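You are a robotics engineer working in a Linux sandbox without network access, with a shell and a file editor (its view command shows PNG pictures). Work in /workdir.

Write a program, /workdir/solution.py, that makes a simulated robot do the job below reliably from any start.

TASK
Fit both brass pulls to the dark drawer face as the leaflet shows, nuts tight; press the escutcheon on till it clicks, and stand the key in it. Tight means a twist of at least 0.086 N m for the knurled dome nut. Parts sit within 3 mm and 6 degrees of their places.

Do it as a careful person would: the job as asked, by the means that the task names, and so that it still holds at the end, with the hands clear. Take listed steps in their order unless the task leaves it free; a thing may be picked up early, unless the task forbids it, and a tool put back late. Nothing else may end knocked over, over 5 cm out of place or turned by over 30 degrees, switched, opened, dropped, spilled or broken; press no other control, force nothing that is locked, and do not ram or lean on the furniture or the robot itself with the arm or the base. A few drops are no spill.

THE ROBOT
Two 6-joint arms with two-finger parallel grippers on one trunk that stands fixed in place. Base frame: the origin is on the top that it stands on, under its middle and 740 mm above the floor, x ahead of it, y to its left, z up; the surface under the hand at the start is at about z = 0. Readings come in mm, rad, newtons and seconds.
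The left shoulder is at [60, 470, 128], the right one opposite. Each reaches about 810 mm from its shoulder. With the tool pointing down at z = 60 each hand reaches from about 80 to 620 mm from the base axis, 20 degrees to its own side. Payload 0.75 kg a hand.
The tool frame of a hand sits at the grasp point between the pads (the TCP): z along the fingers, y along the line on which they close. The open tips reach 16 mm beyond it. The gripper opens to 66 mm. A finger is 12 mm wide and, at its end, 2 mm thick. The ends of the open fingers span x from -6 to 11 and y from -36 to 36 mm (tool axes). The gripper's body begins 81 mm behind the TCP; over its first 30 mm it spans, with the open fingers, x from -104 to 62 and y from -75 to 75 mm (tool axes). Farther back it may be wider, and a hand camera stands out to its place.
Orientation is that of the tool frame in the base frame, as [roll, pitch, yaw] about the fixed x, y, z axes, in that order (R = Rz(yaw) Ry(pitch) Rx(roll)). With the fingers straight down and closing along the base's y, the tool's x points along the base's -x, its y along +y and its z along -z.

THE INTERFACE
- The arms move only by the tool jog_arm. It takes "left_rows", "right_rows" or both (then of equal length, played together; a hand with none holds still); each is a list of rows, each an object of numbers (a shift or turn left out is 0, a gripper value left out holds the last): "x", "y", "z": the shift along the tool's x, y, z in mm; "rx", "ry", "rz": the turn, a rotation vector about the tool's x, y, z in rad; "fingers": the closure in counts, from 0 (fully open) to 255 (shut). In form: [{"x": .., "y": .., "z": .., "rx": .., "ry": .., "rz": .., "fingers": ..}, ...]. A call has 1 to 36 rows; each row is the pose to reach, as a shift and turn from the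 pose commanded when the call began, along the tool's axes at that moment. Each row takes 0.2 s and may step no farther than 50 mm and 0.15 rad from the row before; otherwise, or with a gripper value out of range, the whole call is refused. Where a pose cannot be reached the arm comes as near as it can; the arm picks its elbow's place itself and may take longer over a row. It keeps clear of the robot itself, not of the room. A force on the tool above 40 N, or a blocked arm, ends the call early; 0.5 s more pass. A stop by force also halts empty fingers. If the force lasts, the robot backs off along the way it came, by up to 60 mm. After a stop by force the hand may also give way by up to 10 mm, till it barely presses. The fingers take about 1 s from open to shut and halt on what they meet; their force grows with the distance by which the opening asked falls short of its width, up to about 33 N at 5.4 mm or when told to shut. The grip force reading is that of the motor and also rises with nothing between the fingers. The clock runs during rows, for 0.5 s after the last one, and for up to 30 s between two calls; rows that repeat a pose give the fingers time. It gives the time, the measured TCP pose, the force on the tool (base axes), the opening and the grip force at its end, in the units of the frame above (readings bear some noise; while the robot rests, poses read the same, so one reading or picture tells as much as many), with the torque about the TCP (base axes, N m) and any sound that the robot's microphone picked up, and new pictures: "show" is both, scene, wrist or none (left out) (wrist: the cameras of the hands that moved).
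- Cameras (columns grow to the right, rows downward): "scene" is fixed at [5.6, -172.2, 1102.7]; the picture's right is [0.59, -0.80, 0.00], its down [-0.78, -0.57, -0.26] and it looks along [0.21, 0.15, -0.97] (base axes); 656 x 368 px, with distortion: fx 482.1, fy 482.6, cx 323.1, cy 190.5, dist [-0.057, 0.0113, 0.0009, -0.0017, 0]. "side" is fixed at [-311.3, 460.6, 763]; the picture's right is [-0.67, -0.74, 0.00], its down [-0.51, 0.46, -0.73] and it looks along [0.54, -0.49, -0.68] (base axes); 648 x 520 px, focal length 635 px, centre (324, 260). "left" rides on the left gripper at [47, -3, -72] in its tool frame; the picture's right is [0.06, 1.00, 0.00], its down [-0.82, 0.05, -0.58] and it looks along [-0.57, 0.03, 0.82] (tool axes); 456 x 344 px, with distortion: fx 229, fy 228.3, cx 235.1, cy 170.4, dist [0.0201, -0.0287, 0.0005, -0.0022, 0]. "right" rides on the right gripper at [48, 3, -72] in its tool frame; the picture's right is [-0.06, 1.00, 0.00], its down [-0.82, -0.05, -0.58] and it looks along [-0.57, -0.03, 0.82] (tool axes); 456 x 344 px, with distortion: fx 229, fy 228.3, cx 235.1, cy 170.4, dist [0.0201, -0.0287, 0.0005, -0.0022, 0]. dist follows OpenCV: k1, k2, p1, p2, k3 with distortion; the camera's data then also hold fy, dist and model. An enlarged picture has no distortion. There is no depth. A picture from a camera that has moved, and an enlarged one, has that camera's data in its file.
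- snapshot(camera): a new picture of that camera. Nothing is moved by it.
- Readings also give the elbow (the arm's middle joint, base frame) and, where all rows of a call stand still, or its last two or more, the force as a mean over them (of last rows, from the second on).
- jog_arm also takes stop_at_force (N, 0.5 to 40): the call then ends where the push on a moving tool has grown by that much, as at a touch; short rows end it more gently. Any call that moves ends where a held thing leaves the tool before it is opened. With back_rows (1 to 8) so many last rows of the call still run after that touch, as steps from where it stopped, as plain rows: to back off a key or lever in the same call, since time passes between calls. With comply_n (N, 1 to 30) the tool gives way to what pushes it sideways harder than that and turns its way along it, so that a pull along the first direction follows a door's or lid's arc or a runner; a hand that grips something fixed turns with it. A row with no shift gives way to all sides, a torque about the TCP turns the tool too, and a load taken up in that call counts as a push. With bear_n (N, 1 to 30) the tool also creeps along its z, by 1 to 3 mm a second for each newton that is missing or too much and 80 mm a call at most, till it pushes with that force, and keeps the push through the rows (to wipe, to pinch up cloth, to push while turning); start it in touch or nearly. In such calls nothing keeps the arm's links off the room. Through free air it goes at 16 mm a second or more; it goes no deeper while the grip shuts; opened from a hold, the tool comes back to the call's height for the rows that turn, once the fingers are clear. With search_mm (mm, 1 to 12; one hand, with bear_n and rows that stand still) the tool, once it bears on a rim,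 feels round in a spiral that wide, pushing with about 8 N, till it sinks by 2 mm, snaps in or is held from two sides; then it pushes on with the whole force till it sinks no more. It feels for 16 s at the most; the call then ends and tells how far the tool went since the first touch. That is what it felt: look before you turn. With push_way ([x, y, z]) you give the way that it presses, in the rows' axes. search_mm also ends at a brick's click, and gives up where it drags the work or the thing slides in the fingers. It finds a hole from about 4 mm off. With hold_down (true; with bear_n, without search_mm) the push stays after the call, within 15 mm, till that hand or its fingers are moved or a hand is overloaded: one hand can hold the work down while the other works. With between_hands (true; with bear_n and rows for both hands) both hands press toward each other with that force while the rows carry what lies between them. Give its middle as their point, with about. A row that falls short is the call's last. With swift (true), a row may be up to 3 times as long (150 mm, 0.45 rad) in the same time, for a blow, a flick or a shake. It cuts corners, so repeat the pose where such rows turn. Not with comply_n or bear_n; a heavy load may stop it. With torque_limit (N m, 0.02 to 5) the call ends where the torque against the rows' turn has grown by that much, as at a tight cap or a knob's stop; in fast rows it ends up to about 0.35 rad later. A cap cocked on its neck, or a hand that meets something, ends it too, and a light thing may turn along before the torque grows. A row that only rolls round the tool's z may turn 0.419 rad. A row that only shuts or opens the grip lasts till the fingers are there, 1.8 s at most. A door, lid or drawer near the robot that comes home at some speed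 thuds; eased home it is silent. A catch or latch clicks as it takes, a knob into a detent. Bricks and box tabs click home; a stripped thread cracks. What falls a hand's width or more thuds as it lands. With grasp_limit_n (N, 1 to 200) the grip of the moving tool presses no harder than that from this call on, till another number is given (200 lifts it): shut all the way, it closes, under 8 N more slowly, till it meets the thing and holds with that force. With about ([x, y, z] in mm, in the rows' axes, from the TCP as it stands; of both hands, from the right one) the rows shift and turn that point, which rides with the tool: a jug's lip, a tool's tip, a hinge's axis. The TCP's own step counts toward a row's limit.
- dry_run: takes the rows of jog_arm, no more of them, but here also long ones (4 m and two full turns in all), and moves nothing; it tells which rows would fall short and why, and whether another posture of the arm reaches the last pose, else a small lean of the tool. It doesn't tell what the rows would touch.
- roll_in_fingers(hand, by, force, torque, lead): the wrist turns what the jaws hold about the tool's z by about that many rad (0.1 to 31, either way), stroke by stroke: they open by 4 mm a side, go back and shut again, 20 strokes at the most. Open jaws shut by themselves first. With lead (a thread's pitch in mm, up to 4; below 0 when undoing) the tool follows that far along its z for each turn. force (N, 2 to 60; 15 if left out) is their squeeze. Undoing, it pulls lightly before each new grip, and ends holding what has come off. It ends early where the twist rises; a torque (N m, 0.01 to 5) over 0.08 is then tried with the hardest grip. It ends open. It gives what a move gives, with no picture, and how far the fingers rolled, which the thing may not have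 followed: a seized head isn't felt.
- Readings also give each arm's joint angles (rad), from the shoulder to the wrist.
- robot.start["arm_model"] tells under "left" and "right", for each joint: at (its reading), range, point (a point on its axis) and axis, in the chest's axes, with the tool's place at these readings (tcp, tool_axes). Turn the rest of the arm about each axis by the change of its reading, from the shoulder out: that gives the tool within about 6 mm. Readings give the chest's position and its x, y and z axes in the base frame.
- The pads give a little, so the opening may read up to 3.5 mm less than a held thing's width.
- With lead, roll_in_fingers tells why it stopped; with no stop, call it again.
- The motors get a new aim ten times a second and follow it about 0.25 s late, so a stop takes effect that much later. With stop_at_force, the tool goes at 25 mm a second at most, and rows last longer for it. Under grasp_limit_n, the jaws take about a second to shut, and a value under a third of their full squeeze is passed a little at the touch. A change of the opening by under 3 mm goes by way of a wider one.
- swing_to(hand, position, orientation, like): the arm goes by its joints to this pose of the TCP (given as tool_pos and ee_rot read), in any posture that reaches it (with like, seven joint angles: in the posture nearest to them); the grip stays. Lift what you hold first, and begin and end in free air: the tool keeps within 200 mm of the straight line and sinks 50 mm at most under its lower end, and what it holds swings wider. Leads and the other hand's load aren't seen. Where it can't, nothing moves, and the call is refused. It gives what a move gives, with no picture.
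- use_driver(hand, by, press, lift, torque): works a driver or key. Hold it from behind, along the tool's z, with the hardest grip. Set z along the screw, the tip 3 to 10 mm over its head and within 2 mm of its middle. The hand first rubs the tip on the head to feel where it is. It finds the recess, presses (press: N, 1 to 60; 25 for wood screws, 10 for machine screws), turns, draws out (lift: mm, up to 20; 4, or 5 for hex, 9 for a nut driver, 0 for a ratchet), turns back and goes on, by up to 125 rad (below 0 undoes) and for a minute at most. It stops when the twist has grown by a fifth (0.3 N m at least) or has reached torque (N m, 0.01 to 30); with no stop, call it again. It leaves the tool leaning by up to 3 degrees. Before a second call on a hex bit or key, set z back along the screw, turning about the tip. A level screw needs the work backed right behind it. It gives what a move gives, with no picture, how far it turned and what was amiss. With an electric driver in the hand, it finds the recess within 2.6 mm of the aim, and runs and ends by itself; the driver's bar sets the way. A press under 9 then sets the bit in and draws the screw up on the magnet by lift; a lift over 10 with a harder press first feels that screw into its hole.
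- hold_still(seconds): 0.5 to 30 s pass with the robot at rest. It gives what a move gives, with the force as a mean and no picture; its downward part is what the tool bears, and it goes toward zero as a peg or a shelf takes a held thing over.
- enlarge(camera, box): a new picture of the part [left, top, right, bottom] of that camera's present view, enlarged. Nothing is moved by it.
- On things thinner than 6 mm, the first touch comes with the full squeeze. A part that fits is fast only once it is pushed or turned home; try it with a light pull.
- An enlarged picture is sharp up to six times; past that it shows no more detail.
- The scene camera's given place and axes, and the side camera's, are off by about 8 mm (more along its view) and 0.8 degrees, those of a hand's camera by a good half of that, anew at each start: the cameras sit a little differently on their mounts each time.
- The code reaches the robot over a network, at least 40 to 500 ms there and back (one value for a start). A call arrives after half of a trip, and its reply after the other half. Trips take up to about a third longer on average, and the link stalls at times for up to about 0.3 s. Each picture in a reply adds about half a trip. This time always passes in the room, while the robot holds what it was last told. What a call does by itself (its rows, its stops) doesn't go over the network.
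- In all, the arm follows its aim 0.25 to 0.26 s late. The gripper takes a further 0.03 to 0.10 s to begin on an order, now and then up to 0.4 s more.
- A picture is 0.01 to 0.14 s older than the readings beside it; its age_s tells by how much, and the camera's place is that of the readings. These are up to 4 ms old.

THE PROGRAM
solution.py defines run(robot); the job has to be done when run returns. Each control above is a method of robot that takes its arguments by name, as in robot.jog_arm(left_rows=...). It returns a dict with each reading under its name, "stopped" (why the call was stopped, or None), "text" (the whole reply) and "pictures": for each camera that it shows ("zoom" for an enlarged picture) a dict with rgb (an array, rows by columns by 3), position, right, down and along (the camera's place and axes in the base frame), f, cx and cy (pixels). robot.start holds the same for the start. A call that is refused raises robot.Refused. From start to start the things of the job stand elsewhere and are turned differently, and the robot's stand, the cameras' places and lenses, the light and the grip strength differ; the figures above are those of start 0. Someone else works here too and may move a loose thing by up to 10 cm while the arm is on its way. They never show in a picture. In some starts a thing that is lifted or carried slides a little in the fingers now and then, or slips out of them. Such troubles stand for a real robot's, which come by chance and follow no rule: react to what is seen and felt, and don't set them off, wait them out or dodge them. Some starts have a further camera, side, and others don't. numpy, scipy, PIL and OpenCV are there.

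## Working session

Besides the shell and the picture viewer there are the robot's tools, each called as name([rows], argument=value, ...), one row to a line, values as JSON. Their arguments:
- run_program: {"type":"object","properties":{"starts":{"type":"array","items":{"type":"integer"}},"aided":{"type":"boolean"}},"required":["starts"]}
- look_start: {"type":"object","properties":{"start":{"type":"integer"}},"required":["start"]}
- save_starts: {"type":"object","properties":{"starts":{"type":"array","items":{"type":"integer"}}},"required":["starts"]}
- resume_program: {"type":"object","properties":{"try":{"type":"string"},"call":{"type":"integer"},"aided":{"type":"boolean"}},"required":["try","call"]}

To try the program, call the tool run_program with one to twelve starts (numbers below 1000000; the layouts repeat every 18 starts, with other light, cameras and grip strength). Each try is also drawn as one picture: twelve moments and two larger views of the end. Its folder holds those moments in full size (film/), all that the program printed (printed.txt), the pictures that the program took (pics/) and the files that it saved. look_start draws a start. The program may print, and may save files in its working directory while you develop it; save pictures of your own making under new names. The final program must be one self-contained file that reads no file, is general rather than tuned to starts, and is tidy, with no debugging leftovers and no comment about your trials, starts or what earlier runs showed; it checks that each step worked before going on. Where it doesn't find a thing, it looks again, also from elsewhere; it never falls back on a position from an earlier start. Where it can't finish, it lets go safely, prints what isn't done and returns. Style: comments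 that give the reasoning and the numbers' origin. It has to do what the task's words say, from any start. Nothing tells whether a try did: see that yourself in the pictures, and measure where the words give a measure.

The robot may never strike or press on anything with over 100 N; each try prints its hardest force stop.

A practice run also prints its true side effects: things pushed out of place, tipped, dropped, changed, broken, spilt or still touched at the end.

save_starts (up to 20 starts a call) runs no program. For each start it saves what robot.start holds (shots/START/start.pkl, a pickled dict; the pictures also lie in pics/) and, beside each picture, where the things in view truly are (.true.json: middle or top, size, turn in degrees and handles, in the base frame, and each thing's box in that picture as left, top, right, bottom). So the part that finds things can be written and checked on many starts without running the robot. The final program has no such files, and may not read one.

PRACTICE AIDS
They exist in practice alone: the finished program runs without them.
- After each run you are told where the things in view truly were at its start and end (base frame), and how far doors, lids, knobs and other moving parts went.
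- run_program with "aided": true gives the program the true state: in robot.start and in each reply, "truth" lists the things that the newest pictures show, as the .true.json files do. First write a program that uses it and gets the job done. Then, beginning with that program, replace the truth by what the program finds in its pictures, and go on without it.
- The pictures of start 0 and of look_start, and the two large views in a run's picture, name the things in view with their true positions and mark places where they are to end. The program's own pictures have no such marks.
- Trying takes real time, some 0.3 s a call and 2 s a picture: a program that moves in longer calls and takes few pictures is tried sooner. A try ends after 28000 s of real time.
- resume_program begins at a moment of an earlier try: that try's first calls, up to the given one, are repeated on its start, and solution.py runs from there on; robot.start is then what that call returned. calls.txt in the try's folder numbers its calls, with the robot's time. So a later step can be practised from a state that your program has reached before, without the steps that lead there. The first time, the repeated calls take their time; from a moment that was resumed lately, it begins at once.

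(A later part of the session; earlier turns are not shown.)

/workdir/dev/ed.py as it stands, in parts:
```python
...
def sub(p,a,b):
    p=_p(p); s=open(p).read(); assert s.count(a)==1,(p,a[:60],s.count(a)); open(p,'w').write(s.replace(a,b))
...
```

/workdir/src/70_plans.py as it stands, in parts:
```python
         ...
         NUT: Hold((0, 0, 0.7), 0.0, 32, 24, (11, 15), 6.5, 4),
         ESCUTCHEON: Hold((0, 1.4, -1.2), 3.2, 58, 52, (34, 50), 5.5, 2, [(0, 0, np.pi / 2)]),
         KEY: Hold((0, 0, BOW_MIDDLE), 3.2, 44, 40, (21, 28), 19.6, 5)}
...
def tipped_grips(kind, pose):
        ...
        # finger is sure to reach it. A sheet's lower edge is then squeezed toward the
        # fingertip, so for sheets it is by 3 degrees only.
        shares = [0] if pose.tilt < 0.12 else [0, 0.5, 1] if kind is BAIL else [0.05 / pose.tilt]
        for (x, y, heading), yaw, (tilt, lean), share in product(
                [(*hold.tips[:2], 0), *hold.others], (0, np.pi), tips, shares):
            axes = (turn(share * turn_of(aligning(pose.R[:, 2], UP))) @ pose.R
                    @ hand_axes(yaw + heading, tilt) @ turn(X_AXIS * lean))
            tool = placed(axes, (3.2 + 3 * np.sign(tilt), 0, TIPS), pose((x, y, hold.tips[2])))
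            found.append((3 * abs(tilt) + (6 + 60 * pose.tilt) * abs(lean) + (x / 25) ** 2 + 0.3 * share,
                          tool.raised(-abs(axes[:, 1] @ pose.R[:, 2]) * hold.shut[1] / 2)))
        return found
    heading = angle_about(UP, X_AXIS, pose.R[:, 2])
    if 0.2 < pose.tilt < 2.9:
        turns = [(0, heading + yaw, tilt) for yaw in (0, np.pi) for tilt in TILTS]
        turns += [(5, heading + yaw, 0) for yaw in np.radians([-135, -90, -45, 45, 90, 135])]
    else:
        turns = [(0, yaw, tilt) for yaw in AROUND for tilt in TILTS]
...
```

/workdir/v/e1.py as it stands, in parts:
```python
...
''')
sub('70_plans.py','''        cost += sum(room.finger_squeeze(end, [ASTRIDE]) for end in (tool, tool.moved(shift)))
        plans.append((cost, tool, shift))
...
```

```bash
cd /workdir; cat src/40_parts.py; sed -n 1,140p src/55_room.py
```

```text
# ---------------------------------------------------------------- the work
# Sizes in mm, measured in enlarged pictures. The drawer face and the parts share their
# axes when fitted: x along the row of studs, y away from the robot, z up.

FACE_HEIGHT = 36.0
FACE_HALF = np.array([175.0, 52.0])
STUD_HEIGHT = 21.0
STUD = Lathe([(0, 0), (2.4, 0), (2.4, 20.2), (1.7, STUD_HEIGHT), (0, STUD_HEIGHT)])
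STUDS = np.array([(x, 4.0, 0.0) for x in (-143, -67, 67, 143)])
KEYHOLE = np.array([0.0, 12.0, 0.0])
PIN_HEIGHT = 5.5
TRAY_HEIGHT, REST_HEIGHT = 9.0, 19.0        # the trays, and the wooden rests on them


class Kind:
    """A sort of part: its shape, and the attitudes that it may be found lying in.

    Metal seen at a grazing angle mirrors what is round it and loses its own colour.
    shining lists what still shows it, as seen from above, the side and below."""

    def __init__(self, name, shape, attitudes, shining=None, metal="brass"):
        self.name, self.shape, self.attitudes, self.metal = name, shape, attitudes, metal
        self.shining = shining or [shape] * 3
        self.round = isinstance(shape, Lathe)
        self.middle = middle_of(shape)
        self.size = 2 * np.linalg.norm(shape.cloud - self.middle, axis=1).max()

    def shine(self, way):
        """What shines when seen from that direction, in the part's axes."""
        return self.shining[1 - round(unit(way)[2] / 1.4)]

    def misses(self, pose, camera, rays):
        """By how much a camera's rays miss the whole part, and what shines of it."""
        shine = self.shine(pose.inverse()(camera.p))
        whole = miss_of(self.shape, pose, camera, rays)
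        return whole, whole if shine is self.shape else miss_of(shine, pose, camera, rays)

    def outline_miss(self, pose, camera, rays):
        """Either outline may show as an edge, so the nearer one counts."""
        whole, shine = self.misses(pose, camera, rays)
        return np.where(np.abs(whole) < np.abs(shine), whole, shine)

    def lowest(self, pose):
        return float(pose(self.shape.cloud)[:, 2].min())

    def overturned(self, pose):
        """A flat part with its other face up, which gives the same outline."""
        return pose @ Pose(turn(Y_AXIS * np.pi), 2 * self.middle * UP)

    @cached_property
    def silhouettes(self):
        """(mm per cell, pattern per attitude) as seen from above. A pattern adds up to
        1 over a band inside the outline and to -1 over a band outside it."""
        cell = float(np.clip(self.size / 60, 0.5, 1.2))
        half = int((self.size / 2 + 4) / cell)
        x, y = np.mgrid[-half:half + 1, -half:half + 1] * cell
        rays = unit(np.stack([x, y, np.full(x.shape, -2000.0)], -1)).reshape(-1, 3)
        patterns = []
        for axes in self.attitudes:
            shine = self.shine(axes[2])
            miss = shine.miss(middle_of(shine) + 2000 * axes[2], rays @ axes).reshape(x.shape)
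            inside, outside = (miss < 0) & (miss > -5), (miss > 1) & (miss < 4)
            patterns.append(np.float32(inside / inside.sum() - outside / outside.sum()))
        return cell, patterns


def turned_round(count, attitude=np.eye(3)):
    return [turn(UP * 2 * np.pi * n / count) @ attitude for n in range(count)]


ON_NECK_AND_RIM, ON_SIDE, ON_HEAD = (turn(X_AXIS * np.radians(angle)) for angle in (48, 90, 180))

# Origin: on the underside, between the holes.
PLATE = Kind("backplate", Sheet(mirrored([
    (0, 28), (7, 25), (11, 19.6), (13, 19), (14.5, 19.5), (20.5, 23), (22, 23.2), (23, 22.3),
    (26.3, 16.5), (28, 14.8), (35, 13.2), (37, 13.2), (47, 17.4), (48.5, 17.1), (49.3, 15.8),
    (47, 6), (52, 1), (52.2, 0), (52, -1), (46, -6), (46.7, -12.6), (46.2, -14), (45, -14.6),
    (36, -13), (31, -19), (29.7, -19.6), (28.5, -19.3), (20, -15), (14.8, -20.7),
    (13.5, -21.3), (6, -19), (0, -24)]), [ring(38, 0, 3), ring(-38, 0, 3)], 2.0), turned_round(36))
LUGS = [(x, y, 4.0) for x in (-29.5, 29.5) for y in (-4.2, 4.2)]

# Origin: on the underside, in the round of the keyhole.
ESCUTCHEON = Kind("escutcheon", Sheet(mirrored([
    (0, 24), (3.3, 22), (5.3, 16.8), (6.3, 16.3), (7.3, 16.7), (9.7, 19.2), (10.5, 19.2),
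    (11.2, 18.6), (12.7, 13), (16.3, 11.3), (17.7, 11.3), (22.6, 14.7), (23.6, 14.3), (22.5, 5),
    (25, 0), (22, -5), (22.2, -11.6), (21.4, -12.3), (17.1, -10.8), (14.7, -15.9), (13.8, -16.3),
    (9.6, -12.6), (7, -17.4), (6.1, -17.8), (2.8, -15.8), (0, -20)]),
    [ring(16, 0, 1.7), ring(-16, 0, 1.7), ring(0, 0, 3.3), rectangle(-1.7, 1.7, -10.6, 0)], 1.6),
    turned_round(48))

# Origin: between the pivot ends, on the wire's axis. Half of it, as (x, y, radius):
HALF_BAIL = [(31.5, 0, 2), (25, 0, 2), (22.2, -1.2, 2), (21, -4, 2), (21, -9, 2), (22.5, -12, 2),
             (29.5, -18.5, 2), (31.5, -21.5, 2), (32, -24.5, 2), (31.3, -27.5, 2), (28, -33.5, 2),
             (25, -36.7, 2), (21, -38, 2), (14.5, -38, 2), (12.5, -38, 2.8), (11, -38, 2.6),
             (6, -38, 3.6), (4, -38, 4), (0, -38, 4)]
BAIL = Kind("bail", Wire(*([(side * x, y, 0, r) for x, y, r in HALF_BAIL] for side in (-1, 1))),
            turned_round(36))

# Origin: in the middle of the underside. The collar stands on its narrow neck.
COLLAR_TOP = [(9, 11.7), (8.2, 12.5), (0, 12.5)]
COLLAR_SHAPE = Lathe([(0, 0), (4.3, 0), (4.3, 5.3), (9, 5.3)] + COLLAR_TOP)
COLLAR = Kind("collar", COLLAR_SHAPE,
              [np.eye(3), ON_HEAD] + turned_round(8, ON_SIDE) + turned_round(8, ON_NECK_AND_RIM),
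              [Lathe([(0, 11.3), (9, 11.3)] + COLLAR_TOP), COLLAR_SHAPE,
               Lathe([(0, 5.3), (9, 5.3), (9, 5.9), (0, 5.9)])])
NUT_TOP = [(7.45, 7.6), (6.5, 9), (5.9, 11.2), (4.2, 13), (1.8, 13.9), (0, 14.1)]
NUT_SHAPE = Lathe([(0, 0), (7.45, 0)] + NUT_TOP)
NUT = Kind("nut", NUT_SHAPE, [np.eye(3)] + turned_round(12, ON_SIDE),
           [Lathe([(0, 3), (7.45, 3)] + NUT_TOP), NUT_SHAPE, NUT_SHAPE])

# Origin: at the shank's foot. The oval bow and the bit lie in the y-z plane.
BOW_MIDDLE = 49.0
BOW = [(0, 10.8 * np.sin(a), BOW_MIDDLE + 8.65 * np.cos(a), 2.0) for a in np.linspace(0, 2 * np.pi, 41)]
SHANK = Lathe([(0, 0), (2.5, 0), (2.5, 20), (2.5, 37.3), (3.3, 37.9), (3.3, 40), (0, 40)])
BIT = Sheet(rectangle(-9.9, -2.2, -9.7, 0), [], 2.0), Pose(turn(Y_AXIS * np.pi / 2), (-1, 0, 0))
KEY_SHAPE = Joined((Wire(BOW), Pose()), (SHANK, Pose()), BIT)
KEY = Kind("key", KEY_SHAPE, turned_round(24)[:12], [Wire(BOW, [(0, 0, 40, 2.2), (0, 0, 38.9, 3.3)])] * 3, "steel")
WHOLE_KEY = Kind("key", KEY_SHAPE, [], metal="dim")     # as it shows against a plain ground
# The hole for shank and bit in the top of the key's block, which is 17 mm above the key's foot.
KEYWAY = Figure(mirrored([(0, 3.8), (3.8, 3.8), (3.8, -3.8), (1.8, -3.8), (1.8, -10.3), (0, -10.3)]))
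ABOUT_FACE = level(0, 0, 0, np.pi)
FLAT = PLATE, BAIL, ESCUTCHEON


# ---------------------------------------------------------------- fitting parts to pictures

def refined(kind, pose, views, spread, reaches, axes=np.eye(3), pivot=None):
    """The pose at which the part's outline falls on the pictures' edges.

    spread is how far it may shift (mm) and turn (rad) along the given axes, about its
    middle or the pivot; reaches lists, round by round, how far off edges are sought."""
    pivot = kind.middle if pivot is None else pivot

    def moved(x):
        R = turn(axes @ x[3:]) @ pose.R
        return Pose(R, pose(pivot) + axes @ x[:3] - R @ pivot)

    def misfit(x):
        guess = moved(x)
        return np.concatenate([kind.outline_miss(guess, view.camera, rays) for view, rays in sights])

    x = np.zeros(6)
    for within in reaches:
        sights = [(view, edges_near(kind, moved(x), view, within)) for view in views]
        x, _ = robust_fit(misfit, x, spread, [within / 2, within / 4, within / 8], np.zeros(6))
    return moved(x)


def edges_near(kind, pose, view, within, most=150):
    """Rays to the edges of metal that pass near the part's outline."""
    rays = view.local_rays(view.edges(kind.metal))
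    offset = view.camera.inverse()(pose(kind.middle))
    rays = rays[np.linalg.norm(np.cross(rays, offset), axis=1) < kind.size / 2 + within]
    return thinned(rays[np.abs(kind.outline_miss(pose, view.camera, rays)) < within], most)


def agreement(kind, pose, views):
    """How well the part at that pose explains the pictures: 1 if it is all metal just
    inside its outline and none just outside, 0 if there is no telling the two apart."""
    scores = []
    for view in views:
        corners = view.pixels(pose(kind.shape.cloud))
        low, high = corners.min(0), corners.max(0)
        low, high = low - 0.12 * (high - low).max(), high + 0.12 * (high - low).max()
        pixels = np.stack(np.meshgrid(*np.linspace(low, high, 90).T), -1).reshape(-1, 2)
        metal, plain = view.sample(view.mask(kind.metal), pixels)
        whole, shine = kind.misses(pose, view.camera, view.local_rays(pixels))
        inside, outside = plain & (shine < -0.2) & (shine > -1.6), plain & (whole > 0.3) & (whole < 1.7)
        if min(inside.sum(), outside.sum()) > 20:
            scores.append(metal[inside].mean() - metal[outside].mean())
    return float(np.mean(scores)) if scores else 0.0


# ---------------------------------------------------------------- the room

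def hand_points():
    """The gripper's body as the interface gives it, and its camera, in the tool frame."""
    xs, ys = np.linspace(-104, 62, 7), np.linspace(-75, 75, 7)
    return np.array([(x, y, -81) for x in xs for y in ys]
                    + [(x, y, -135) for x in xs[::2] for y in ys[::2]]
                    + [(64, y, -60) for y in (-21, 21)])


def finger_points(gap, heights=(0, 6, 12, 20, 30, 45, 65)):
    """Points on both fingers at some heights above their tips (see finger_rim)."""
    return np.array([(x, side * y, TIPS - h) for h in heights for side in (-1, 1)
                     for x in np.linspace(-1.8 - 0.355 * h, 8.2 + 0.187 * h, 3)
                     for y in (gap / 2, gap / 2 + 2 + 0.47 * h)])


HAND_POINTS = hand_points()
PADS_MIDDLE = np.array([3.2, 0, TIPS])      # between the fingertips, in the tool frame
PAUSE = 14.0            # so far above a part, the fingers are steered finely before they come down
TALL = 2000.0


class Room:
    """What stands on the bench, as heights on a grid, and the ways round it.

    There are three maps. close is true to size, for the fingers at work. near has
    everything 8 mm broader, and the arm must keep out of it. wide has everything
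    22 mm broader, and the arm keeps out of it where it can."""

    CELL, LOW = 2.5, np.array([-300.0, -900.0])

    def __init__(self, arms):
        self.x, self.y = np.float32(np.mgrid[self.LOW[0]:850:self.CELL, self.LOW[1]:900:self.CELL])
        self.cells = np.stack([self.x, self.y, 0 * self.x], -1)
        # The camera mast at the origin, and the arms' feet. The robot itself keeps
        # a wider berth round those, as dry_run tells it.
        self.robot = np.max([self.disc((0, 0), 32, TALL), self.disc((0, 0), 50, 80)]
                            + [self.disc(arm.shoulder, radius, height) for arm in arms
                               for radius, height in ((102, 30), (70, 85), (48, 170))], axis=0)
        self.berth = np.max([self.disc(arm.shoulder, 90, 150) for arm in arms], axis=0)
        self.close, self.near = self.robot, self.spread(self.robot, 8)
        self.wide = self.spread(np.maximum(self.robot, self.berth), 22)
        self.spurned = []       # tool poses at which a grip has failed

    def disc(self, centre, radius, height):
        return np.float32(height) * (np.hypot(self.x - centre[0], self.y - centre[1]) < radius)

    def spread(self, heights, by):
        size = 2 * round(by / self.CELL) + 1
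        return cv2.dilate(np.float32(heights), cv2.getStructuringElement(cv2.MORPH_ELLIPSE, (size, size)))

    def at(self, grid, points):
        index = np.rint((np.asarray(points)[..., :2] - self.LOW) / self.CELL).astype(int)
        index = np.clip(index, 0, np.array(grid.shape) - 1)
        return grid[index[..., 0], index[..., 1]]

    def chart(self, views, face):
        """Maps the bench from the survey's pictures."""
        counts = np.zeros((2, 4) + self.x.shape, np.uint8)
        for view in views:
            paper = view.grey & (view.light > 0.7 * np.percentile(view.light, 80))
            layers = np.stack([np.ones_like(paper), view.bench, paper, view.brown], -1)
            for count, height in zip(counts, (0, TRAY_HEIGHT)):
                pixels = np.concatenate([view.pixels(strip + UP * height) for strip in np.array_split(self.cells, 10)])
                values, plain = view.sample(layers, pixels)
                count += np.moveaxis(values, -1, 0) * plain
        seen, bench, paper, _ = counts[0]
        # A tray is where the pictures show brown wood, and not the bench, at both heights.
        sighted, blue, _, brown = counts.sum(0)
        self.trays = np.zeros(self.x.shape)
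        cells = face.inverse()(self.cells)[..., :2]
        for patch in patches(opened((blue < 0.2 * sighted) & (brown > 0.4 * sighted), 3), 800):
            # Its corners blur, but it is a rectangle that lies square to the drawer face.
            low, high = np.percentile(cells[patch[:, 1], patch[:, 0]], (1, 99), axis=0)
            self.trays[np.all((cells > low - 4) & (cells < high + 4), axis=-1)] = TRAY_HEIGHT
        x, y = np.moveaxis(cells, -1, 0)
        # The bench stands in a corner: walls run along its right end and its back.
        walls = (x > 690 - 10) | (y > 430 - 10)
        self.bare = closed(bench > 0, 11) & ~walls & (self.robot == 0) & (self.x > -30) & (x > -670)
        board = (np.abs(x) < FACE_HALF[0] + 1) & (np.abs(y) < FACE_HALF[1] + 1)
        cleats = (np.abs(np.abs(x) - 130) < 20) & (np.abs(y) < 72)      # four blocks, 30 mm high, hold it
        self.board = board
        self.bare &= ~board & ~cleats
        self.leaflet = self.slope((bench == 0) & (paper > 0.4 * seen) & (y > 60) & ~walls)
        self.fixed = np.max([self.robot, TALL * walls, FACE_HEIGHT * board, 30.0 * cleats, self.leaflet]
                            + [self.disc(face(stud), 10, FACE_HEIGHT + 29) for stud in STUDS], axis=0)
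        # Where a loose part may lie: on the bench or a tray, within reach.
        self.open = (self.fixed == 0) & (self.x > -30) & (self.x < 600) & (x > -670)
        # Trays with their rests, and the things lying at the back, stay under 28 mm.
        self.low = 28.0 * ((bench == 0) & (seen > 0) & ~self.bare & (self.x > 100))

    def slope(self, paper):
        """The leaflet's heights: from its front edge it leans back at 54 degrees, up to 265 mm."""
        found = patches(opened(closed(paper, 9), 7), 2000)
        if not found:
            raise Trouble("the leaflet is not in view, so the way round it is unknown")
        mask = np.zeros(paper.shape, np.uint8)
        cv2.fillConvexPoly(mask, cv2.convexHull(np.int32(max(found, key=len))), 1)
        mask = grown(mask, 2)
        behind = np.cumsum(np.maximum.accumulate(mask, axis=0), axis=0) * self.CELL
        return np.minimum(behind * 1.38, 275) * (behind < 260)

    def furnish(self, loose):
        """Makes the maps; loose lists the (place, radius, height) of movable things."""
        self.close, heights, free = np.maximum(self.fixed, self.trays), np.maximum(self.fixed, self.low), self.bare
        for place, radius, height in loose:
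            disc = self.disc(place, radius, height)
            heights, free = np.maximum(heights, disc), free & (disc == 0)
            if height > 70:
                self.close = np.maximum(self.close, disc)
        self.near = self.spread(heights, 8)
        self.wide = self.spread(np.max([heights, self.berth, self.spread(self.leaflet, 15)], axis=0), 22)
        self.space = cv2.distanceTransform(free.astype(np.uint8), cv2.DIST_L2, 5) * self.CELL

    # -- how much room there is

    def margins(self, arm, q, fingers=True):
        """The arm's least height over the near and the wide map, in mm.

        It counts the hand's body, the forearm (100 mm thick) and, unless they are at
        work, the fingers with what they hold."""
        tool = arm.tool_at(q)
        plane = turn(UP * q[0])
        knuckle = arm.shoulder + plane @ (300 * np.sin(q[1]), 0, 300 * np.cos(q[1]))
        axis = np.linspace(knuckle, tool.p - HAND * tool.R[:, 2], 9)
        rim = np.c_[ring(0, 0, 30, 4), np.full(4, -50)] @ plane.T
        points = np.r_[tool(HAND_POINTS), (axis[:, None] + rim).reshape(-1, 3)]
        if fingers:
            points = np.r_[points, tool(np.r_[finger_points(arm.gap, (0, 30, 65)), arm.load])]
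        return [float(np.min(points[:, 2] - self.at(grid, points))) for grid in (self.near, self.wide)]

    def admits(self, arm, pose):
        """Whether the arm can stand at the pose with its fingers in free air."""
        return arm.reaches(pose) and self.margins(arm, arm.solve(pose))[1] > 8

    def squeeze(self, arm, tool, rise):
        """A cost for working at the pose and coming down to it from rise mm above;
```

```bash
cd /workdir; sed -n 140,253p src/55_room.py; cat src/80_job.py; cat dev/job.py
```

```text
        """A cost for working at the pose and coming down to it from rise mm above;
        infinite if the arm does not reach or does not fit."""
        if not (arm.reaches(tool) and arm.reaches(tool.raised(rise))):
            return np.inf
        # Close to its foot, the arm leans farther back toward the wall as the hand rises.
        near, wide = np.min([self.margins(arm, arm.solve(tool.raised(height)), fingers=False)
                             for height in (0, rise + 20)], axis=0)
        # The wrist is 540 mm out when the elbow has 55 degrees left to straighten, and
        # 578 mm at 35 degrees. Any straighter, the arm cannot be steered finely.
        stretch = max(length(tool.p - HAND * tool.R[:, 2] - arm.shoulder) - 540, 0) / 38
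        return np.inf if near < 5 or stretch > 1 else 3 * (wide < 5) + stretch + 0.1 * abs(arm.solve(tool)[5])

    def finger_squeeze(self, tool, gaps):
        """A cost for the fingers' nearness to fixed things, on the way down and as they shut."""
        points = tool(np.concatenate([finger_points(gap) for gap in gaps]))
        heights = self.at(self.close, points[:, None] + np.c_[ring(0, 0, 3, 6), np.zeros(6)])
        inside = (points[:, 2:] < heights) & (heights > points[:, 2].min() + 4)     # not their floor
        return np.inf if inside.all(1).any() else 0.3 * inside.sum()

    def approach_squeeze(self, arm, tool, gap):
        """The same on the slanting way down to a pose: where the hand pauses, and halfway down a tray's edge."""
        return max(self.finger_squeeze(arm.poised(tool, PADS_MIDDLE, height), [gap])
                   for height in (PAUSE, TRAY_HEIGHT / 2))

    def spurns(self, tool):
        """Whether the fingers would come down just as they have once failed to."""
        pads = [(3.2, -15, TIPS), (3.2, 15, TIPS)]
        return any(np.linalg.norm(tool(pads)[:, None] - other(pads), axis=2).min(1).max() < 3
                   and angle_between(tool.R[:, 2], other.R[:, 2]) < 0.12 for other in self.spurned)

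    def in_sight(self, eye, points, grid):
        steps = np.linspace(points, np.broadcast_to(eye, np.shape(points)), 60)[1:]
        return np.all(steps[..., 2] > self.at(grid, steps), axis=0)

    # -- getting about

    def perch(self, arm, pose):
        """The pose raised as little as will put it in free air."""
        heights = np.arange(0, 100, 12)
        margins = np.array([self.margins(arm, np.clip(arm.solve(pose.raised(height)), LOWEST, HIGHEST))
                            for height in heights])
        return pose.raised(heights[np.argmax(np.minimum(margins[:, 0], 18) + 100 * (margins[:, 1] > 18))])

    def go(self, arm, pose, rest=2):
        """Takes the arm to a pose: straight up into free air, across, and straight down."""
        start, end = self.perch(arm, arm.tool), self.perch(arm, pose)
        first, last = (np.clip(arm.solve(p), LOWEST, HIGHEST) for p in (start, end))
        least = min(8, self.margins(arm, first)[0], self.margins(arm, last)[0]) - 3
        routes = [[]] + [[aloft(arm, start, height, radii, heading), aloft(arm, end, height, radii, heading)]
                         for height in (0, 125, 175, 235) for radii in ((0, 900), (320, 500), (320, 380))
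                         for heading in (2.0, 1.1)]
        best = np.inf, None
        for route in routes:
            path = [first]
            for point in route + [end]:
                path += arm.line(path[-1], point)
            near, wide = np.array([self.margins(arm, q) for q in path]).T
            cost = np.sum(wide < 12) + len(path) / 20
            if near.min() >= max(least, -20) and cost < best[0]:
                best = cost, route
                if wide.min() >= 12:
                    break
        if best[1] is None:
            raise Trouble(f"there is no clear way for the {arm.name} arm")
        poses, before = [], arm.tool
        for point in [start] + best[1] + [end, pose]:
            if length(point.p - before.p) + 100 * length(turn_of(point.R @ before.R.T)) > 0.5:
                poses.append(point)
            before = point
        arm.move(*(poses or [pose]), rest=rest)


def aloft(arm, pose, height, radii, heading):
    """The pose at no less than that height, within the given distances of the shoulder,
    and swung no farther toward the other arm than the heading; 1.1 rad clears the mast."""
    out = (pose.p - arm.shoulder) * (1, 1, 0)
    swing = turn(UP * arm.side * max(-arm.side * angle_about(UP, X_AXIS, out) - heading, 0))
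    place = arm.shoulder + swing @ unit(out) * np.clip(length(out), *radii)
    return Pose(swing @ pose.R, (*place[:2], max(pose.p[2], height)))


def hand_axes(yaw, tilt):
    """Fingers down, tipped toward the camera's side by tilt, then turned about the upright."""
    return turn(UP * yaw) @ turn(Y_AXIS * tilt) @ DOWN


def fanned(arm, heading, radius, height, tilt):
    """A pose in the arm's own plane; degrees, with the heading counted toward the other arm."""
    yaw = -arm.side * np.radians(heading)
    place = arm.shoulder[:2] + radius * np.array([np.cos(yaw), np.sin(yaw)])
    return Pose(hand_axes(yaw, np.radians(tilt)), (*place, height))


def sighting_pose(arm, point, yaw, tilt, distance):
    """The tool's pose that shows a point just beyond the fingertips, 15 degrees off their line."""
    axes = hand_axes(yaw, tilt)
    return Pose(axes, point - axes @ (arm.mount.p + distance * np.array([-0.257, 0, 0.966])))


def viewpoints(room, arm, point, size, tilt_wanted=0.1):
    """Two poses 70 mm apart from which the arm sees a thing well, or None."""
    rim = point + np.c_[ring(0, 0, 0.4 * size, 8), np.zeros(8)]
    options = []
    for tilt, yaw, distance in product((0, 0.25, -0.25, 0.5, -0.5, 0.75), AROUND, (170, 215)):
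        middle = sighting_pose(arm, point, yaw, tilt, distance)
        if arm.reaches(middle):
            poses = [middle @ Pose(p=Y_AXIS * side) for side in (-35, 35)]
            hidden = 1 - np.mean([room.in_sight(pose(arm.mount.p), rim, room.fixed) for pose in poses])
            options.append((2 * abs(tilt - tilt_wanted) + 0.1 * abs(arm.solve(middle)[5])
                            + 4 * hidden + distance / 100 + 0.2 * DICE.random(), poses))
    for _, poses in sorted(options, key=lambda option: option[0]):
        if all(room.admits(arm, pose) for pose in poses):
            return sorted(poses, key=lambda pose: length(pose.p - arm.tool.p))
    return None


# ---------------------------------------------------------------- knowing the bench

# Poses for the survey, as for fanned(). Between them the two hands see the whole bench.
# They stay above anything on it, and the upper arm never leans back toward the wall.
SWEEP = [(15, 330, 240, 12), (8, 450, 235, 10), (40, 460, 235, 10), (68, 450, 225, 10),
         (58, 320, 240, 12), (75, 230, 260, 25), (96, 258, 255, 16), (0, 230, 260, 25)]
PARKED = (5, 300, 240, 10)
# Calibration views of the studs, as (wrist roll, tilt, distance). Most are close to the
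# postures used in fitting; the tilted and far ones tell the joints' errors apart.
STUDIES = [(0, 0, 170), (0, 0.3, 230), (1.2, -0.25, 180), (1.2, 0, 170), (2.5, 0, 175), (1.6, 0.3, 260),
           (0, -0.3, 200), (-1.2, 0, 170), (-1.6, 0.3, 240), (-2.5, 0, 175)]


class Bench:
    """The two arms, the drawer face and the loose things, as far as they are known."""

    def __init__(self, robot):
        self.sounds = []        # all that the microphone has picked up, word by word
        self.arms = [Arm(robot, name, self.sounds) for name in ("left", "right")]
        self.room = Room(self.arms)
        self.face = None
        self.things = []
        self.fitted = []        # (kind, pose) of the parts on the drawer face

    def park(self, arm):
        if length(arm.tool.p - fanned(arm, *PARKED).p) > 30:
            self.room.go(arm, fanned(arm, *PARKED), rest=0)

    def use(self, arm):
        """Only one arm is ever over the middle of the bench."""
        for other in self.arms:
            if other is not arm:
                self.park(other)
        return arm

    def refurnish(self):
        self.room.furnish([(thing.place, thing.radius, thing.height) for thing in self.things])

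    def sweep(self, arm, shift=0.0):
        """The survey's pictures from one hand, with the headings shifted by some degrees."""
        views = []
        self.use(arm).grip(WIDEST)
        for heading, *rest in SWEEP:
            pose = fanned(arm, heading + shift, *rest)
            if self.room.admits(arm, pose):
                self.room.go(arm, pose)
                views.append(arm.look())
        return views

    def study(self, arm):
        """Wide and enlarged pictures of the studs that the arm can work on."""
        places = [self.face((x, 4, 10)) for x in (-105, 105)]
        places = [place for place in places if length((place - arm.shoulder)[:2]) < 610]
        views = []
        self.use(arm)
        for n, (roll, tilt, distance) in enumerate(STUDIES):
            for place in np.roll(places, n, axis=0):
                heading = angle_about(UP, X_AXIS, place - arm.shoulder)
                pose = sighting_pose(arm, place, heading + roll, tilt, distance)
                if self.room.admits(arm, pose):
                    self.room.go(arm, pose)
                    views += [arm.look(), arm.look(place, 130)]
                    break
        return views

    def learn(self):
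        """Surveys the bench, and calibrates both arms against the drawer face."""
        for arm in self.arms:
            arm.anchor()
            self.park(arm)
        survey = {arm: self.sweep(arm) for arm in self.arms}
        fingers = {arm: fit_mount(arm, survey[arm]) for arm in self.arms}
        for arm in self.arms:
            balance_colours(arm, survey[arm])
        everything = sum(survey.values(), [])
        self.face, _ = calibrate(self.arms, survey, fingers, rough_face(everything), [None])
        self.room.chart(everything, self.face)
        self.things = sightings(everything, self.room)
        self.refurnish()
        views = {arm: survey[arm] + self.study(arm) for arm in self.arms[::-1]}
        for arm in self.arms:
            reconcile(arm, views[arm])
        self.face, misfit = calibrate(self.arms, views, fingers, self.face, [None, 6, 4, 3, 2])
        if misfit > 1:
            raise Trouble("the pictures of the drawer face do not agree with one another")
        self.room.chart(everything, self.face)
        self.take_stock(everything)
        self.room.open |= self.room.board       # from now on, a part might fall there

    def fixed_brass(self):
        """Points on the studs, the escutcheon's pins and the parts that are fitted."""
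        pins = [KEYHOLE + (x, 0, z) for x in (-16, 16) for z in (1, PIN_HEIGHT)]
        return np.concatenate([self.face(np.r_[pins, *(STUDS + UP * z for z in range(2, 22, 3))])]
                              + [pose(kind.shape.cloud) for kind, pose in self.fitted])

    def known_brass(self):
        loose = [thing.pose(thing.kind.shape.cloud) for thing in self.things if thing.pose and thing.metal == "brass"]
        return np.concatenate([self.fixed_brass()] + loose)

    def screened(self, view):
        """The view with the known brass left out, as it would merge with that of a part beside it."""
        mask = np.zeros(view.hidden.shape, np.uint8)
        points = self.known_brass()
        for pixel, reach in zip(view.pixels(points), np.linalg.norm(points - view.camera.p, axis=1)):
            cv2.circle(mask, np.int32(pixel).tolist(), int(3.8 * view.lens[0, 0] / reach) + 2, 1, -1)
        view.hidden = view.hidden | (mask > 0)
        return view

    def look(self, arm, point=None, size=0.0, metal="brass"):
        view = arm.look(point, size)
        return self.screened(view) if metal == "brass" else view

    def take_stock(self, views):
        self.things = []        # so that only the fixed brass is screened
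        self.things = sightings([self.screened(view) for view in views], self.room)
        self.refurnish()
        # Gloves and stains can pass for steel, and would be given the tall key's berth.
        for thing in sorted(self.things, key=lambda thing: -thing.size):
            if thing.metal == "steel" and thing in self.things:
                if any(other.kind is KEY for other in self.things):
                    self.things.remove(thing)
                else:
                    self.examine(thing)
        self.refurnish()

    def survey(self):
        """Looks the whole bench over again, from other places than before."""
        shift = DICE.uniform(-8, 8)
        self.take_stock([view for arm in self.arms for view in self.sweep(arm, shift)])

    def approach(self, thing, tilt):
        """Takes the nearest arm that can see the thing to one viewpoint; gives both."""
        for arm in sorted(self.arms, key=lambda arm: length(arm.shoulder - thing.place)):
            poses = viewpoints(self.room, arm, thing.place, thing.size, tilt)
            if poses:
                if self.use(arm).gap < WIDEST - 3:
                    arm.grip(WIDEST)
                self.room.go(arm, poses[0])
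                return arm, poses[1]
        raise Trouble("neither arm can get a view of it")

    def sighted(self, view, thing, within):
        """The patches in a wide picture that are near a thing and not known as other things."""
        others = [other for other in self.things if other is not thing and not other.pose]
        return [seen for seen in sightings([view], self.room)
                if seen.metal == thing.metal and length(seen.place - thing.place) < within
                and not any(other.covers(seen) for other in others)]

    def examine(self, thing):
        """Finds out from close by what a thing is and how it lies, or else forgets it."""
        seen, part = thing, None
        for attempt, tilt in enumerate((0.25 if thing.metal == "steel" else 0.1, 0.4, -0.15)):
            arm, second = self.approach(seen, tilt)
            expected, wide = seen.place, self.look(arm)
            seen = min(self.sighted(wide, thing, 130), default=None,      # it may have been moved by 10 cm
                       key=lambda seen: length(seen.place - thing.place) - seen.size / 2)
            if seen is None:
                if not thing.kind:
                    break
                seen = thing
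            elif length(seen.place - expected) < 35:
                field = max(seen.size + 35, 70)
                views = [self.look(arm, seen.place, field)]
                self.room.go(arm, second)
                views.append(self.look(arm, seen.place, field))
                score, kind, pose = identify([kind for kind in HOLDS if seen.may_be(kind)], views, seen, self.face)
                # A neighbour's brass spoils some of a plate's outline, but nothing else fits the rest.
                if score > 0.7 - 0.08 * attempt * (kind is PLATE):
                    part = Thing.known(kind, oriented(kind, pose, views, thing.face_down), views)
                    part.next = thing.next
                    break
        self.things = [other for other in self.things
                       if other is not thing and not (part and part.covers(other) and not other.pose)]
        self.things += [part] if part else []
        # What is left of the patch beside the part is another one that touches it.
        rest = self.sighted(self.screened(wide), seen, seen.size / 2) if part and part.kind is not KEY else []
        self.things += rest
        self.refurnish()
        for other in rest:
            if other in self.things:
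                self.examine(other)

    def find(self, kind):
        """A loose part of that kind, with its pose known.

        One that lies on the drawer face comes first, as it may block a seat. Otherwise it is
        the one farthest to the side: those in the middle, which either arm can take, are
        best kept for the seats that are left over."""
        for attempt in range(3):
            while True:
                likely = [thing for thing in self.things if thing.may_be(kind)]
                # A bail's thin wire may have shown in pieces only.
                likely = likely or [thing for thing in self.things if not thing.kind and thing.metal == kind.metal]
                if not likely:
                    break
                thing = max(likely, key=lambda thing: (self.room.at(self.room.board, thing.place),
                                                       thing.next, abs(thing.place[1])))
                if thing.pose:
                    return thing
                self.examine(thing)
            if attempt < 2:
                self.survey()
        raise Missing(f"no {kind.name} is to be found")
import io
def P3(p): return '%s y%.0f t%.0f'%(p.p.round(1),p.yaw*57.3,p.tilt*57.3)
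class _P(pickle.Pickler):
    def persistent_id(s,o):
        if isinstance(o,type) and o.__name__ in('Pose','Arm','Thing','View') : return ('class',o.__name__)
        if isinstance(o,Kind): return ('kind',o.name)
        if isinstance(o,Rec): return ('robot',)
class _U(pickle.Unpickler):
    def persistent_load(s,i):
        return globals()[i[1]] if i[0]=='class' else {k.name:k for k in HOLDS}[i[1]] if i[0]=='kind' else REC[0]
def dumps(o):
    f=io.BytesIO(); _P(f,4).dump(o); return zlib.compress(f.getvalue())
def loads(b): return _U(io.BytesIO(zlib.decompress(b))).load()
def light(o,**k):
    o=copy.copy(o); o.__dict__.update(k); return o
def checkpoint(b,what):
    arms=[]
    for a in b.arms:
        w=View.__new__(View); w.__dict__={k:a.whole.__dict__[k] for k in('lens','dist','size','zoom','camera')}
        arms.append(light(a,whole=w,reply={k:v for k,v in a.reply.items() if k!='pictures'}))
    d={k:v for k,v in b.__dict__.items() if k not in('room','arms','things','carried','robot','begun')}
    d.update(arms=arms,begun=b.begun and (b.arms.index(b.begun[0]),)+tuple(b.begun[1:]),things=[light(t,views=[]) for t in b.things],carried=b.carried and (b.arms.index(b.carried[0]),)+tuple(b.carried[1:]))
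    keep('check',what=what,blob=dumps(d)); log('CHECK',what)
def keep_room(b): keep('room',blob=dumps({k:getattr(b.room,k) for k in('bare','board','leaflet','fixed','open','low','trays')}))
def restore(blob,room):
    b=Fitter.__new__(Fitter); b.__dict__.update(loads(blob)); b.room=Room(b.arms); b.room.__dict__.update(loads(room)); b.refurnish()
    if b.carried: b.carried=(b.arms[b.carried[0]],)+tuple(b.carried[1:])
    if b.begun: b.begun=(b.arms[b.begun[0]],)+tuple(b.begun[1:])
    return b
def state(b):
    return dict(face=(b.face.R,b.face.p),arms=[(a.offsets,(a.base.R,a.base.p),a.mount.R,a.mount.p,a.balance,a.bias,a.learned,a.given_mount.R) for a in b.arms])
def wrap_(owner,name,after=None,before=None):
    f=owner[name] if isinstance(owner,dict) else getattr(owner,name)
    def g(*a,**k):
        if before: before(*a,**k)
        r=f(*a,**k)
        if after: after(r,*a,**k)
        return r
    if isinstance(owner,dict): owner[name]=g
    else: setattr(owner,name,g)
def _seen(v,s,*a): v.n=REC[0].n; keep('view',arm=s.name,q=s.q,cam=(v.camera.R,v.camera.p),gap=s.gap,balance=s.balance,args=a)
def F(a): return np.round(a.reply[a.name+'_contact_force']).astype(int)
def _agree(r,kind,pose,views):
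    if sys._getframe(2).f_code.co_name!='rated':
        who=sys._getframe(2).f_code.co_name; keep('fit',who=who,kind=kind.name,R=pose.R,p=pose.p,views=[v.n for v in views],score=r); log('   fit',who,kind.name,P3(pose),'%.2f'%r)
def _ident(r,kinds,views,place,face):
    place=place.place
    log(' identify',[k.name[:3] for k in kinds],place.round(),'->','%.2f'%r[0],r[1] and r[1].name,r[2] and P3(r[2]))
    keep('fit',who='identify',kind=r[1] and r[1].name,R=r[2] and r[2].R,p=r[2].p if r[2] else place,views=[v.n for v in views],score=r[0])
def install():
    G=globals()
    wrap_(Arm,'look',_seen); wrap_(G,'agreement',_agree); wrap_(G,'identify',_ident)
    wrap_(Bench,'sighted',lambda r,b,v,t,w:(r or w==130) and log(' sighted' if w==130 else ' REST',t.place.round(),'%.0f'%t.size,'->',*['%d,%d/%d'%(*x.place[:2],x.size) for x in r]))
    wrap_(Bench,'take_stock',lambda r,b,v:log('stock',*['%s%d,%d/%d'%(t.metal[0],*t.place[:2],t.size) for t in b.things]))
    wrap_(Fitter,'advance',before=lambda b,k:checkpoint(b,k.name))
    wrap_(Fitter,'mount',before=lambda b,s:(checkpoint(b,'mount'),log(' MOUNT',b.carried[1].name,b.carried[0].name,s.p.round(1))))
    wrap_(Fitter,'secure',after=lambda r,b,k,**kw:log('DONE',k.name,'t=%.0f'%max(a.reply['time_s'] for a in b.arms)))
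    wrap_(Fitter,"ways",lambda r,b,t,g,**k:(len(r)<2 or g is not square_grips) and log('  ways',g.__name__,len(r),'best %.1f'%min([w[0] for w in r]+[99])))
    wrap_(Arm,'lower',lambda r,a,*x:log('   lower left %.1f'%r))
    wrap_(Fitter,'withstands',lambda r,b,a:log('  withstands',r,'fr %.3f'%np.median(a.frictions)))
    wrap_(Fitter,'press_home',before=lambda b:log(' PRESS'))
    wrap_(G,'shows_keyway',lambda r,p,v:log('  keyway',P3(p),len(v),'%.0f'%r))
    wrap_(Fitter,'pick',before=lambda b,a,t,tool:log(' PICK',t.kind.name,a.name,P3(t.pose),'tool t%.0f q5 %.1f'%(180-tool.tilt*57.3,a.solve(tool)[5])),after=lambda r,b,a,t,tool:log('  held',P3(b.carried[2]),'gap',a.gap,a.reply[a.name+'_gripper_force']))
    wrap_(Fitter,'put',before=lambda b,tool:log(' PUT',b.carried[1].name,b.carried[0].name,P3(tool@b.carried[2]),'tool t%.0f'%(180-tool.tilt*57.3)))
    wrap_(Fitter,'measure_held',lambda r,b,a,k,h,s:log('  in hand moved',(r.p-h.p).round(1),(turn_of(r.R@h.R.T)*57.3).round(1),'gap',a.gap))
    wrap_(Fitter,'free_hands',before=lambda b:checkpoint(b,'free_hands'))
    S={}
    wrap_(Arm,'settle',before=lambda a,pose,pt,*x,**k:S.update(n=REC[0].n,goal=pose(pt),pt=pt),after=lambda r,a,pose,pt,*x,**k:log('   settle in %d'%(REC[0].n-S['n']),(a.tool(pt)-pose(pt)).round(1)))
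    wrap_(Arm,'sink',lambda r,a,d,pt,*x,**k:log('   sink %.1f'%d,(a.tool(pt)-S['goal']).round(1) if np.allclose(S.get('pt',9),pt) else a.tool(pt).round(1),F(a)))
    wrap_(Arm,'roll',lambda r,a,ang,*x,**k:log('   roll %.2f q5 %.2f T %.2f'%(ang,a.q[5],a.twist),a.tool((0,0,TIPS)).round(1),'gap',a.gap,a.reply['stopped'] or ''))
    wrap_(Arm,'grip',lambda r,a,g:g==0 and log('   shut',a.gap))
    def _read(r,a,reply):
        if REC[0] and (reply.get('stopped') or 'heard' in reply['text']): log('   !!',[l[:260] for l in reply['text'].splitlines() if not l.startswith(('left','right','time','chest'))])
    wrap_(Arm,'read',_read)
    _init=Trouble.__init__
    def init(s,*a):
        _init(s,*a); log('TROUBLE',*a); S['t']=S.get('t',0)+1
        if S['t']>MOST: raise RuntimeError('too many troubles')
    Trouble.__init__=init
    wrap_(Bench,'learn',lambda r,b:(log('face',P3(b.face),'cpu %.0f'%time.process_time()),keep('state',**state(b)),keep_room(b)))
RESUME=None; ONLY={}; MOST=40
_run=run
def run(robot):
    robot=REC[0]=Rec(robot); install()
    try:
        if RESUME:
            b=restore(*[base64.b64decode(x) for x in RESUME]); keep('state',**state(b)); keep_room(b); log('resumed')
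            resumed(b)
        else:
            for pos,kinds in ONLY.items():
                if np.allclose(robot.start['left_tool_pos'],pos,atol=.3):
                    for k in list(SEATS):
                        v=SEATS.pop(k)
                        if k.name[:3] in kinds: SEATS[k]=v
            _run(robot)
    except Exception: log(traceback.format_exc()); print(traceback.format_exc()[-120:])
    log('END cpu %.0f'%time.process_time())
def resumed(b):
    try:
        if b.carried or b.begun: b.free_hands()
        for kind,seats in b.seats.items():
            if seats: b.persist(partial(b.advance,kind),lambda:not seats,12+6*len(seats))
    except Trouble as t: print('Giving up',t)
    b.withdraw()
```

```bash
cd /workdir; python - <<'E'
import sys; sys.path.insert(0,'dev')
from ed import *
sub('70_plans.py',"5.5, 2, [(0, 0, np.pi / 2)]),","5.5, 2,\n                          [(0, 0, np.pi / 2), (0, -8.5, np.pi / 2)]),")
sub('70_plans.py',"abs(lean) + (x / 25) ** 2 + 0.3 * share,","abs(lean) + (x / 25) ** 2 + 0.3 * share,")
E
time python dev/w2.py 029_start90 029_start91 029_start93 2>&1 | tail -20
```

```text
start90 esc [330. -95.  36.] 12 right pick t36 c2.3 bite 2.5 at [ 0. -6. -1.] set t77 part t67 low 86 [195. -90.] q [ 1.8  0.3  2.3 -1.7  1.3 -0.6] 1s
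start90 esc [170. -50.   0.] 20 right pick t26 c1.6 bite 2.0 at [ 0. -6. -1.] set t86 part t68 low 102 [ 170. -235.] q [ 1.8  0.5  2.1 -0.9  1.9 -0.5] 1s
start90 esc [170. 120.   0.] 16 right pick t36 c2.0 bite 2.5 at [ 0. -6. -1.] set t86 part t59 low 104 [165. -55.] q [1.3 0.2 2.6 3.  1.2 0. ] 1s
start90 bac [160. -30.   4.] 84 right pick t26 c1.5 bite 2.3 at [3. 2. 4.] set t86 part t68 low 63 [ 181. -188.] q [ 1.9  0.3  2.4 -1.4  1.6 -0.4] 1s
start91 esc [330. 104.  36.] 12 left pick t36 c2.1 bite 2.5 at [-0. -6. -1.] set t77 part t67 low 86 [183.  72.] q [-1.5  0.1  2.6  2.6  1.   0.2] 1s
start91 esc [170. -50.   0.] 20 left pick t26 c1.5 bite 2.0 at [ 0. -6. -1.] set t97 part t57 low 129 [148.  82.] q [-1.7  0.3  2.6  2.4  1.5  0.2] 1s
start91 esc [170. 120.   0.] 16 left pick t36 c2.1 bite 2.5 at [ 0. -6. -1.] set t77 part t67 low 86 [158. -20.] q [-1.2  0.3  2.3 -2.8  0.8 -0.2] 1s
start91 bac [160. -30.   4.] 88 right pick t32 c4.8 bite 2.6 at [46.  1.  3.] set t86 part t63 low 27 [113. 191.] q [1.3 0.7 1.6 2.4 0.9 0.6] 1s
start93 esc [331.   1.  36.] 13 left pick t14 c2.0 bite 1.7 at [-0. -6.  0.] set t97 part t68 low 127 [157. -25.] q [-1.4  0.4  2.3 -3.   1.3 -0. ] 1s
start93 esc [170. -50.   0.] 20 left pick t26 c1.5 bite 2.0 at [ 0. -6. -1.] set t97 part t57 low 129 [140.  87.] q [-1.8  0.3  2.5  2.2  1.5  0.2] 1s
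start93 esc [170. 120.   0.] 16 right pick t36 c2.0 bite 2.5 at [ 0. -6. -1.] set t86 part t59 low 104 [175.   8.] q [ 1.5  0.3  2.3 -2.7  1.1 -0.2] 1s
start93 bac [160. -30.   4.] 84 right pick t26 c1.5 bite 2.3 at [3. 2. 4.] set t86 part t68 low 63 [123. 216.] q [1.4 0.7 1.5 2.8 0.6 0.3] 1s
real	0m10.203s
user	0m10.225s
sys	0m0.100s
```

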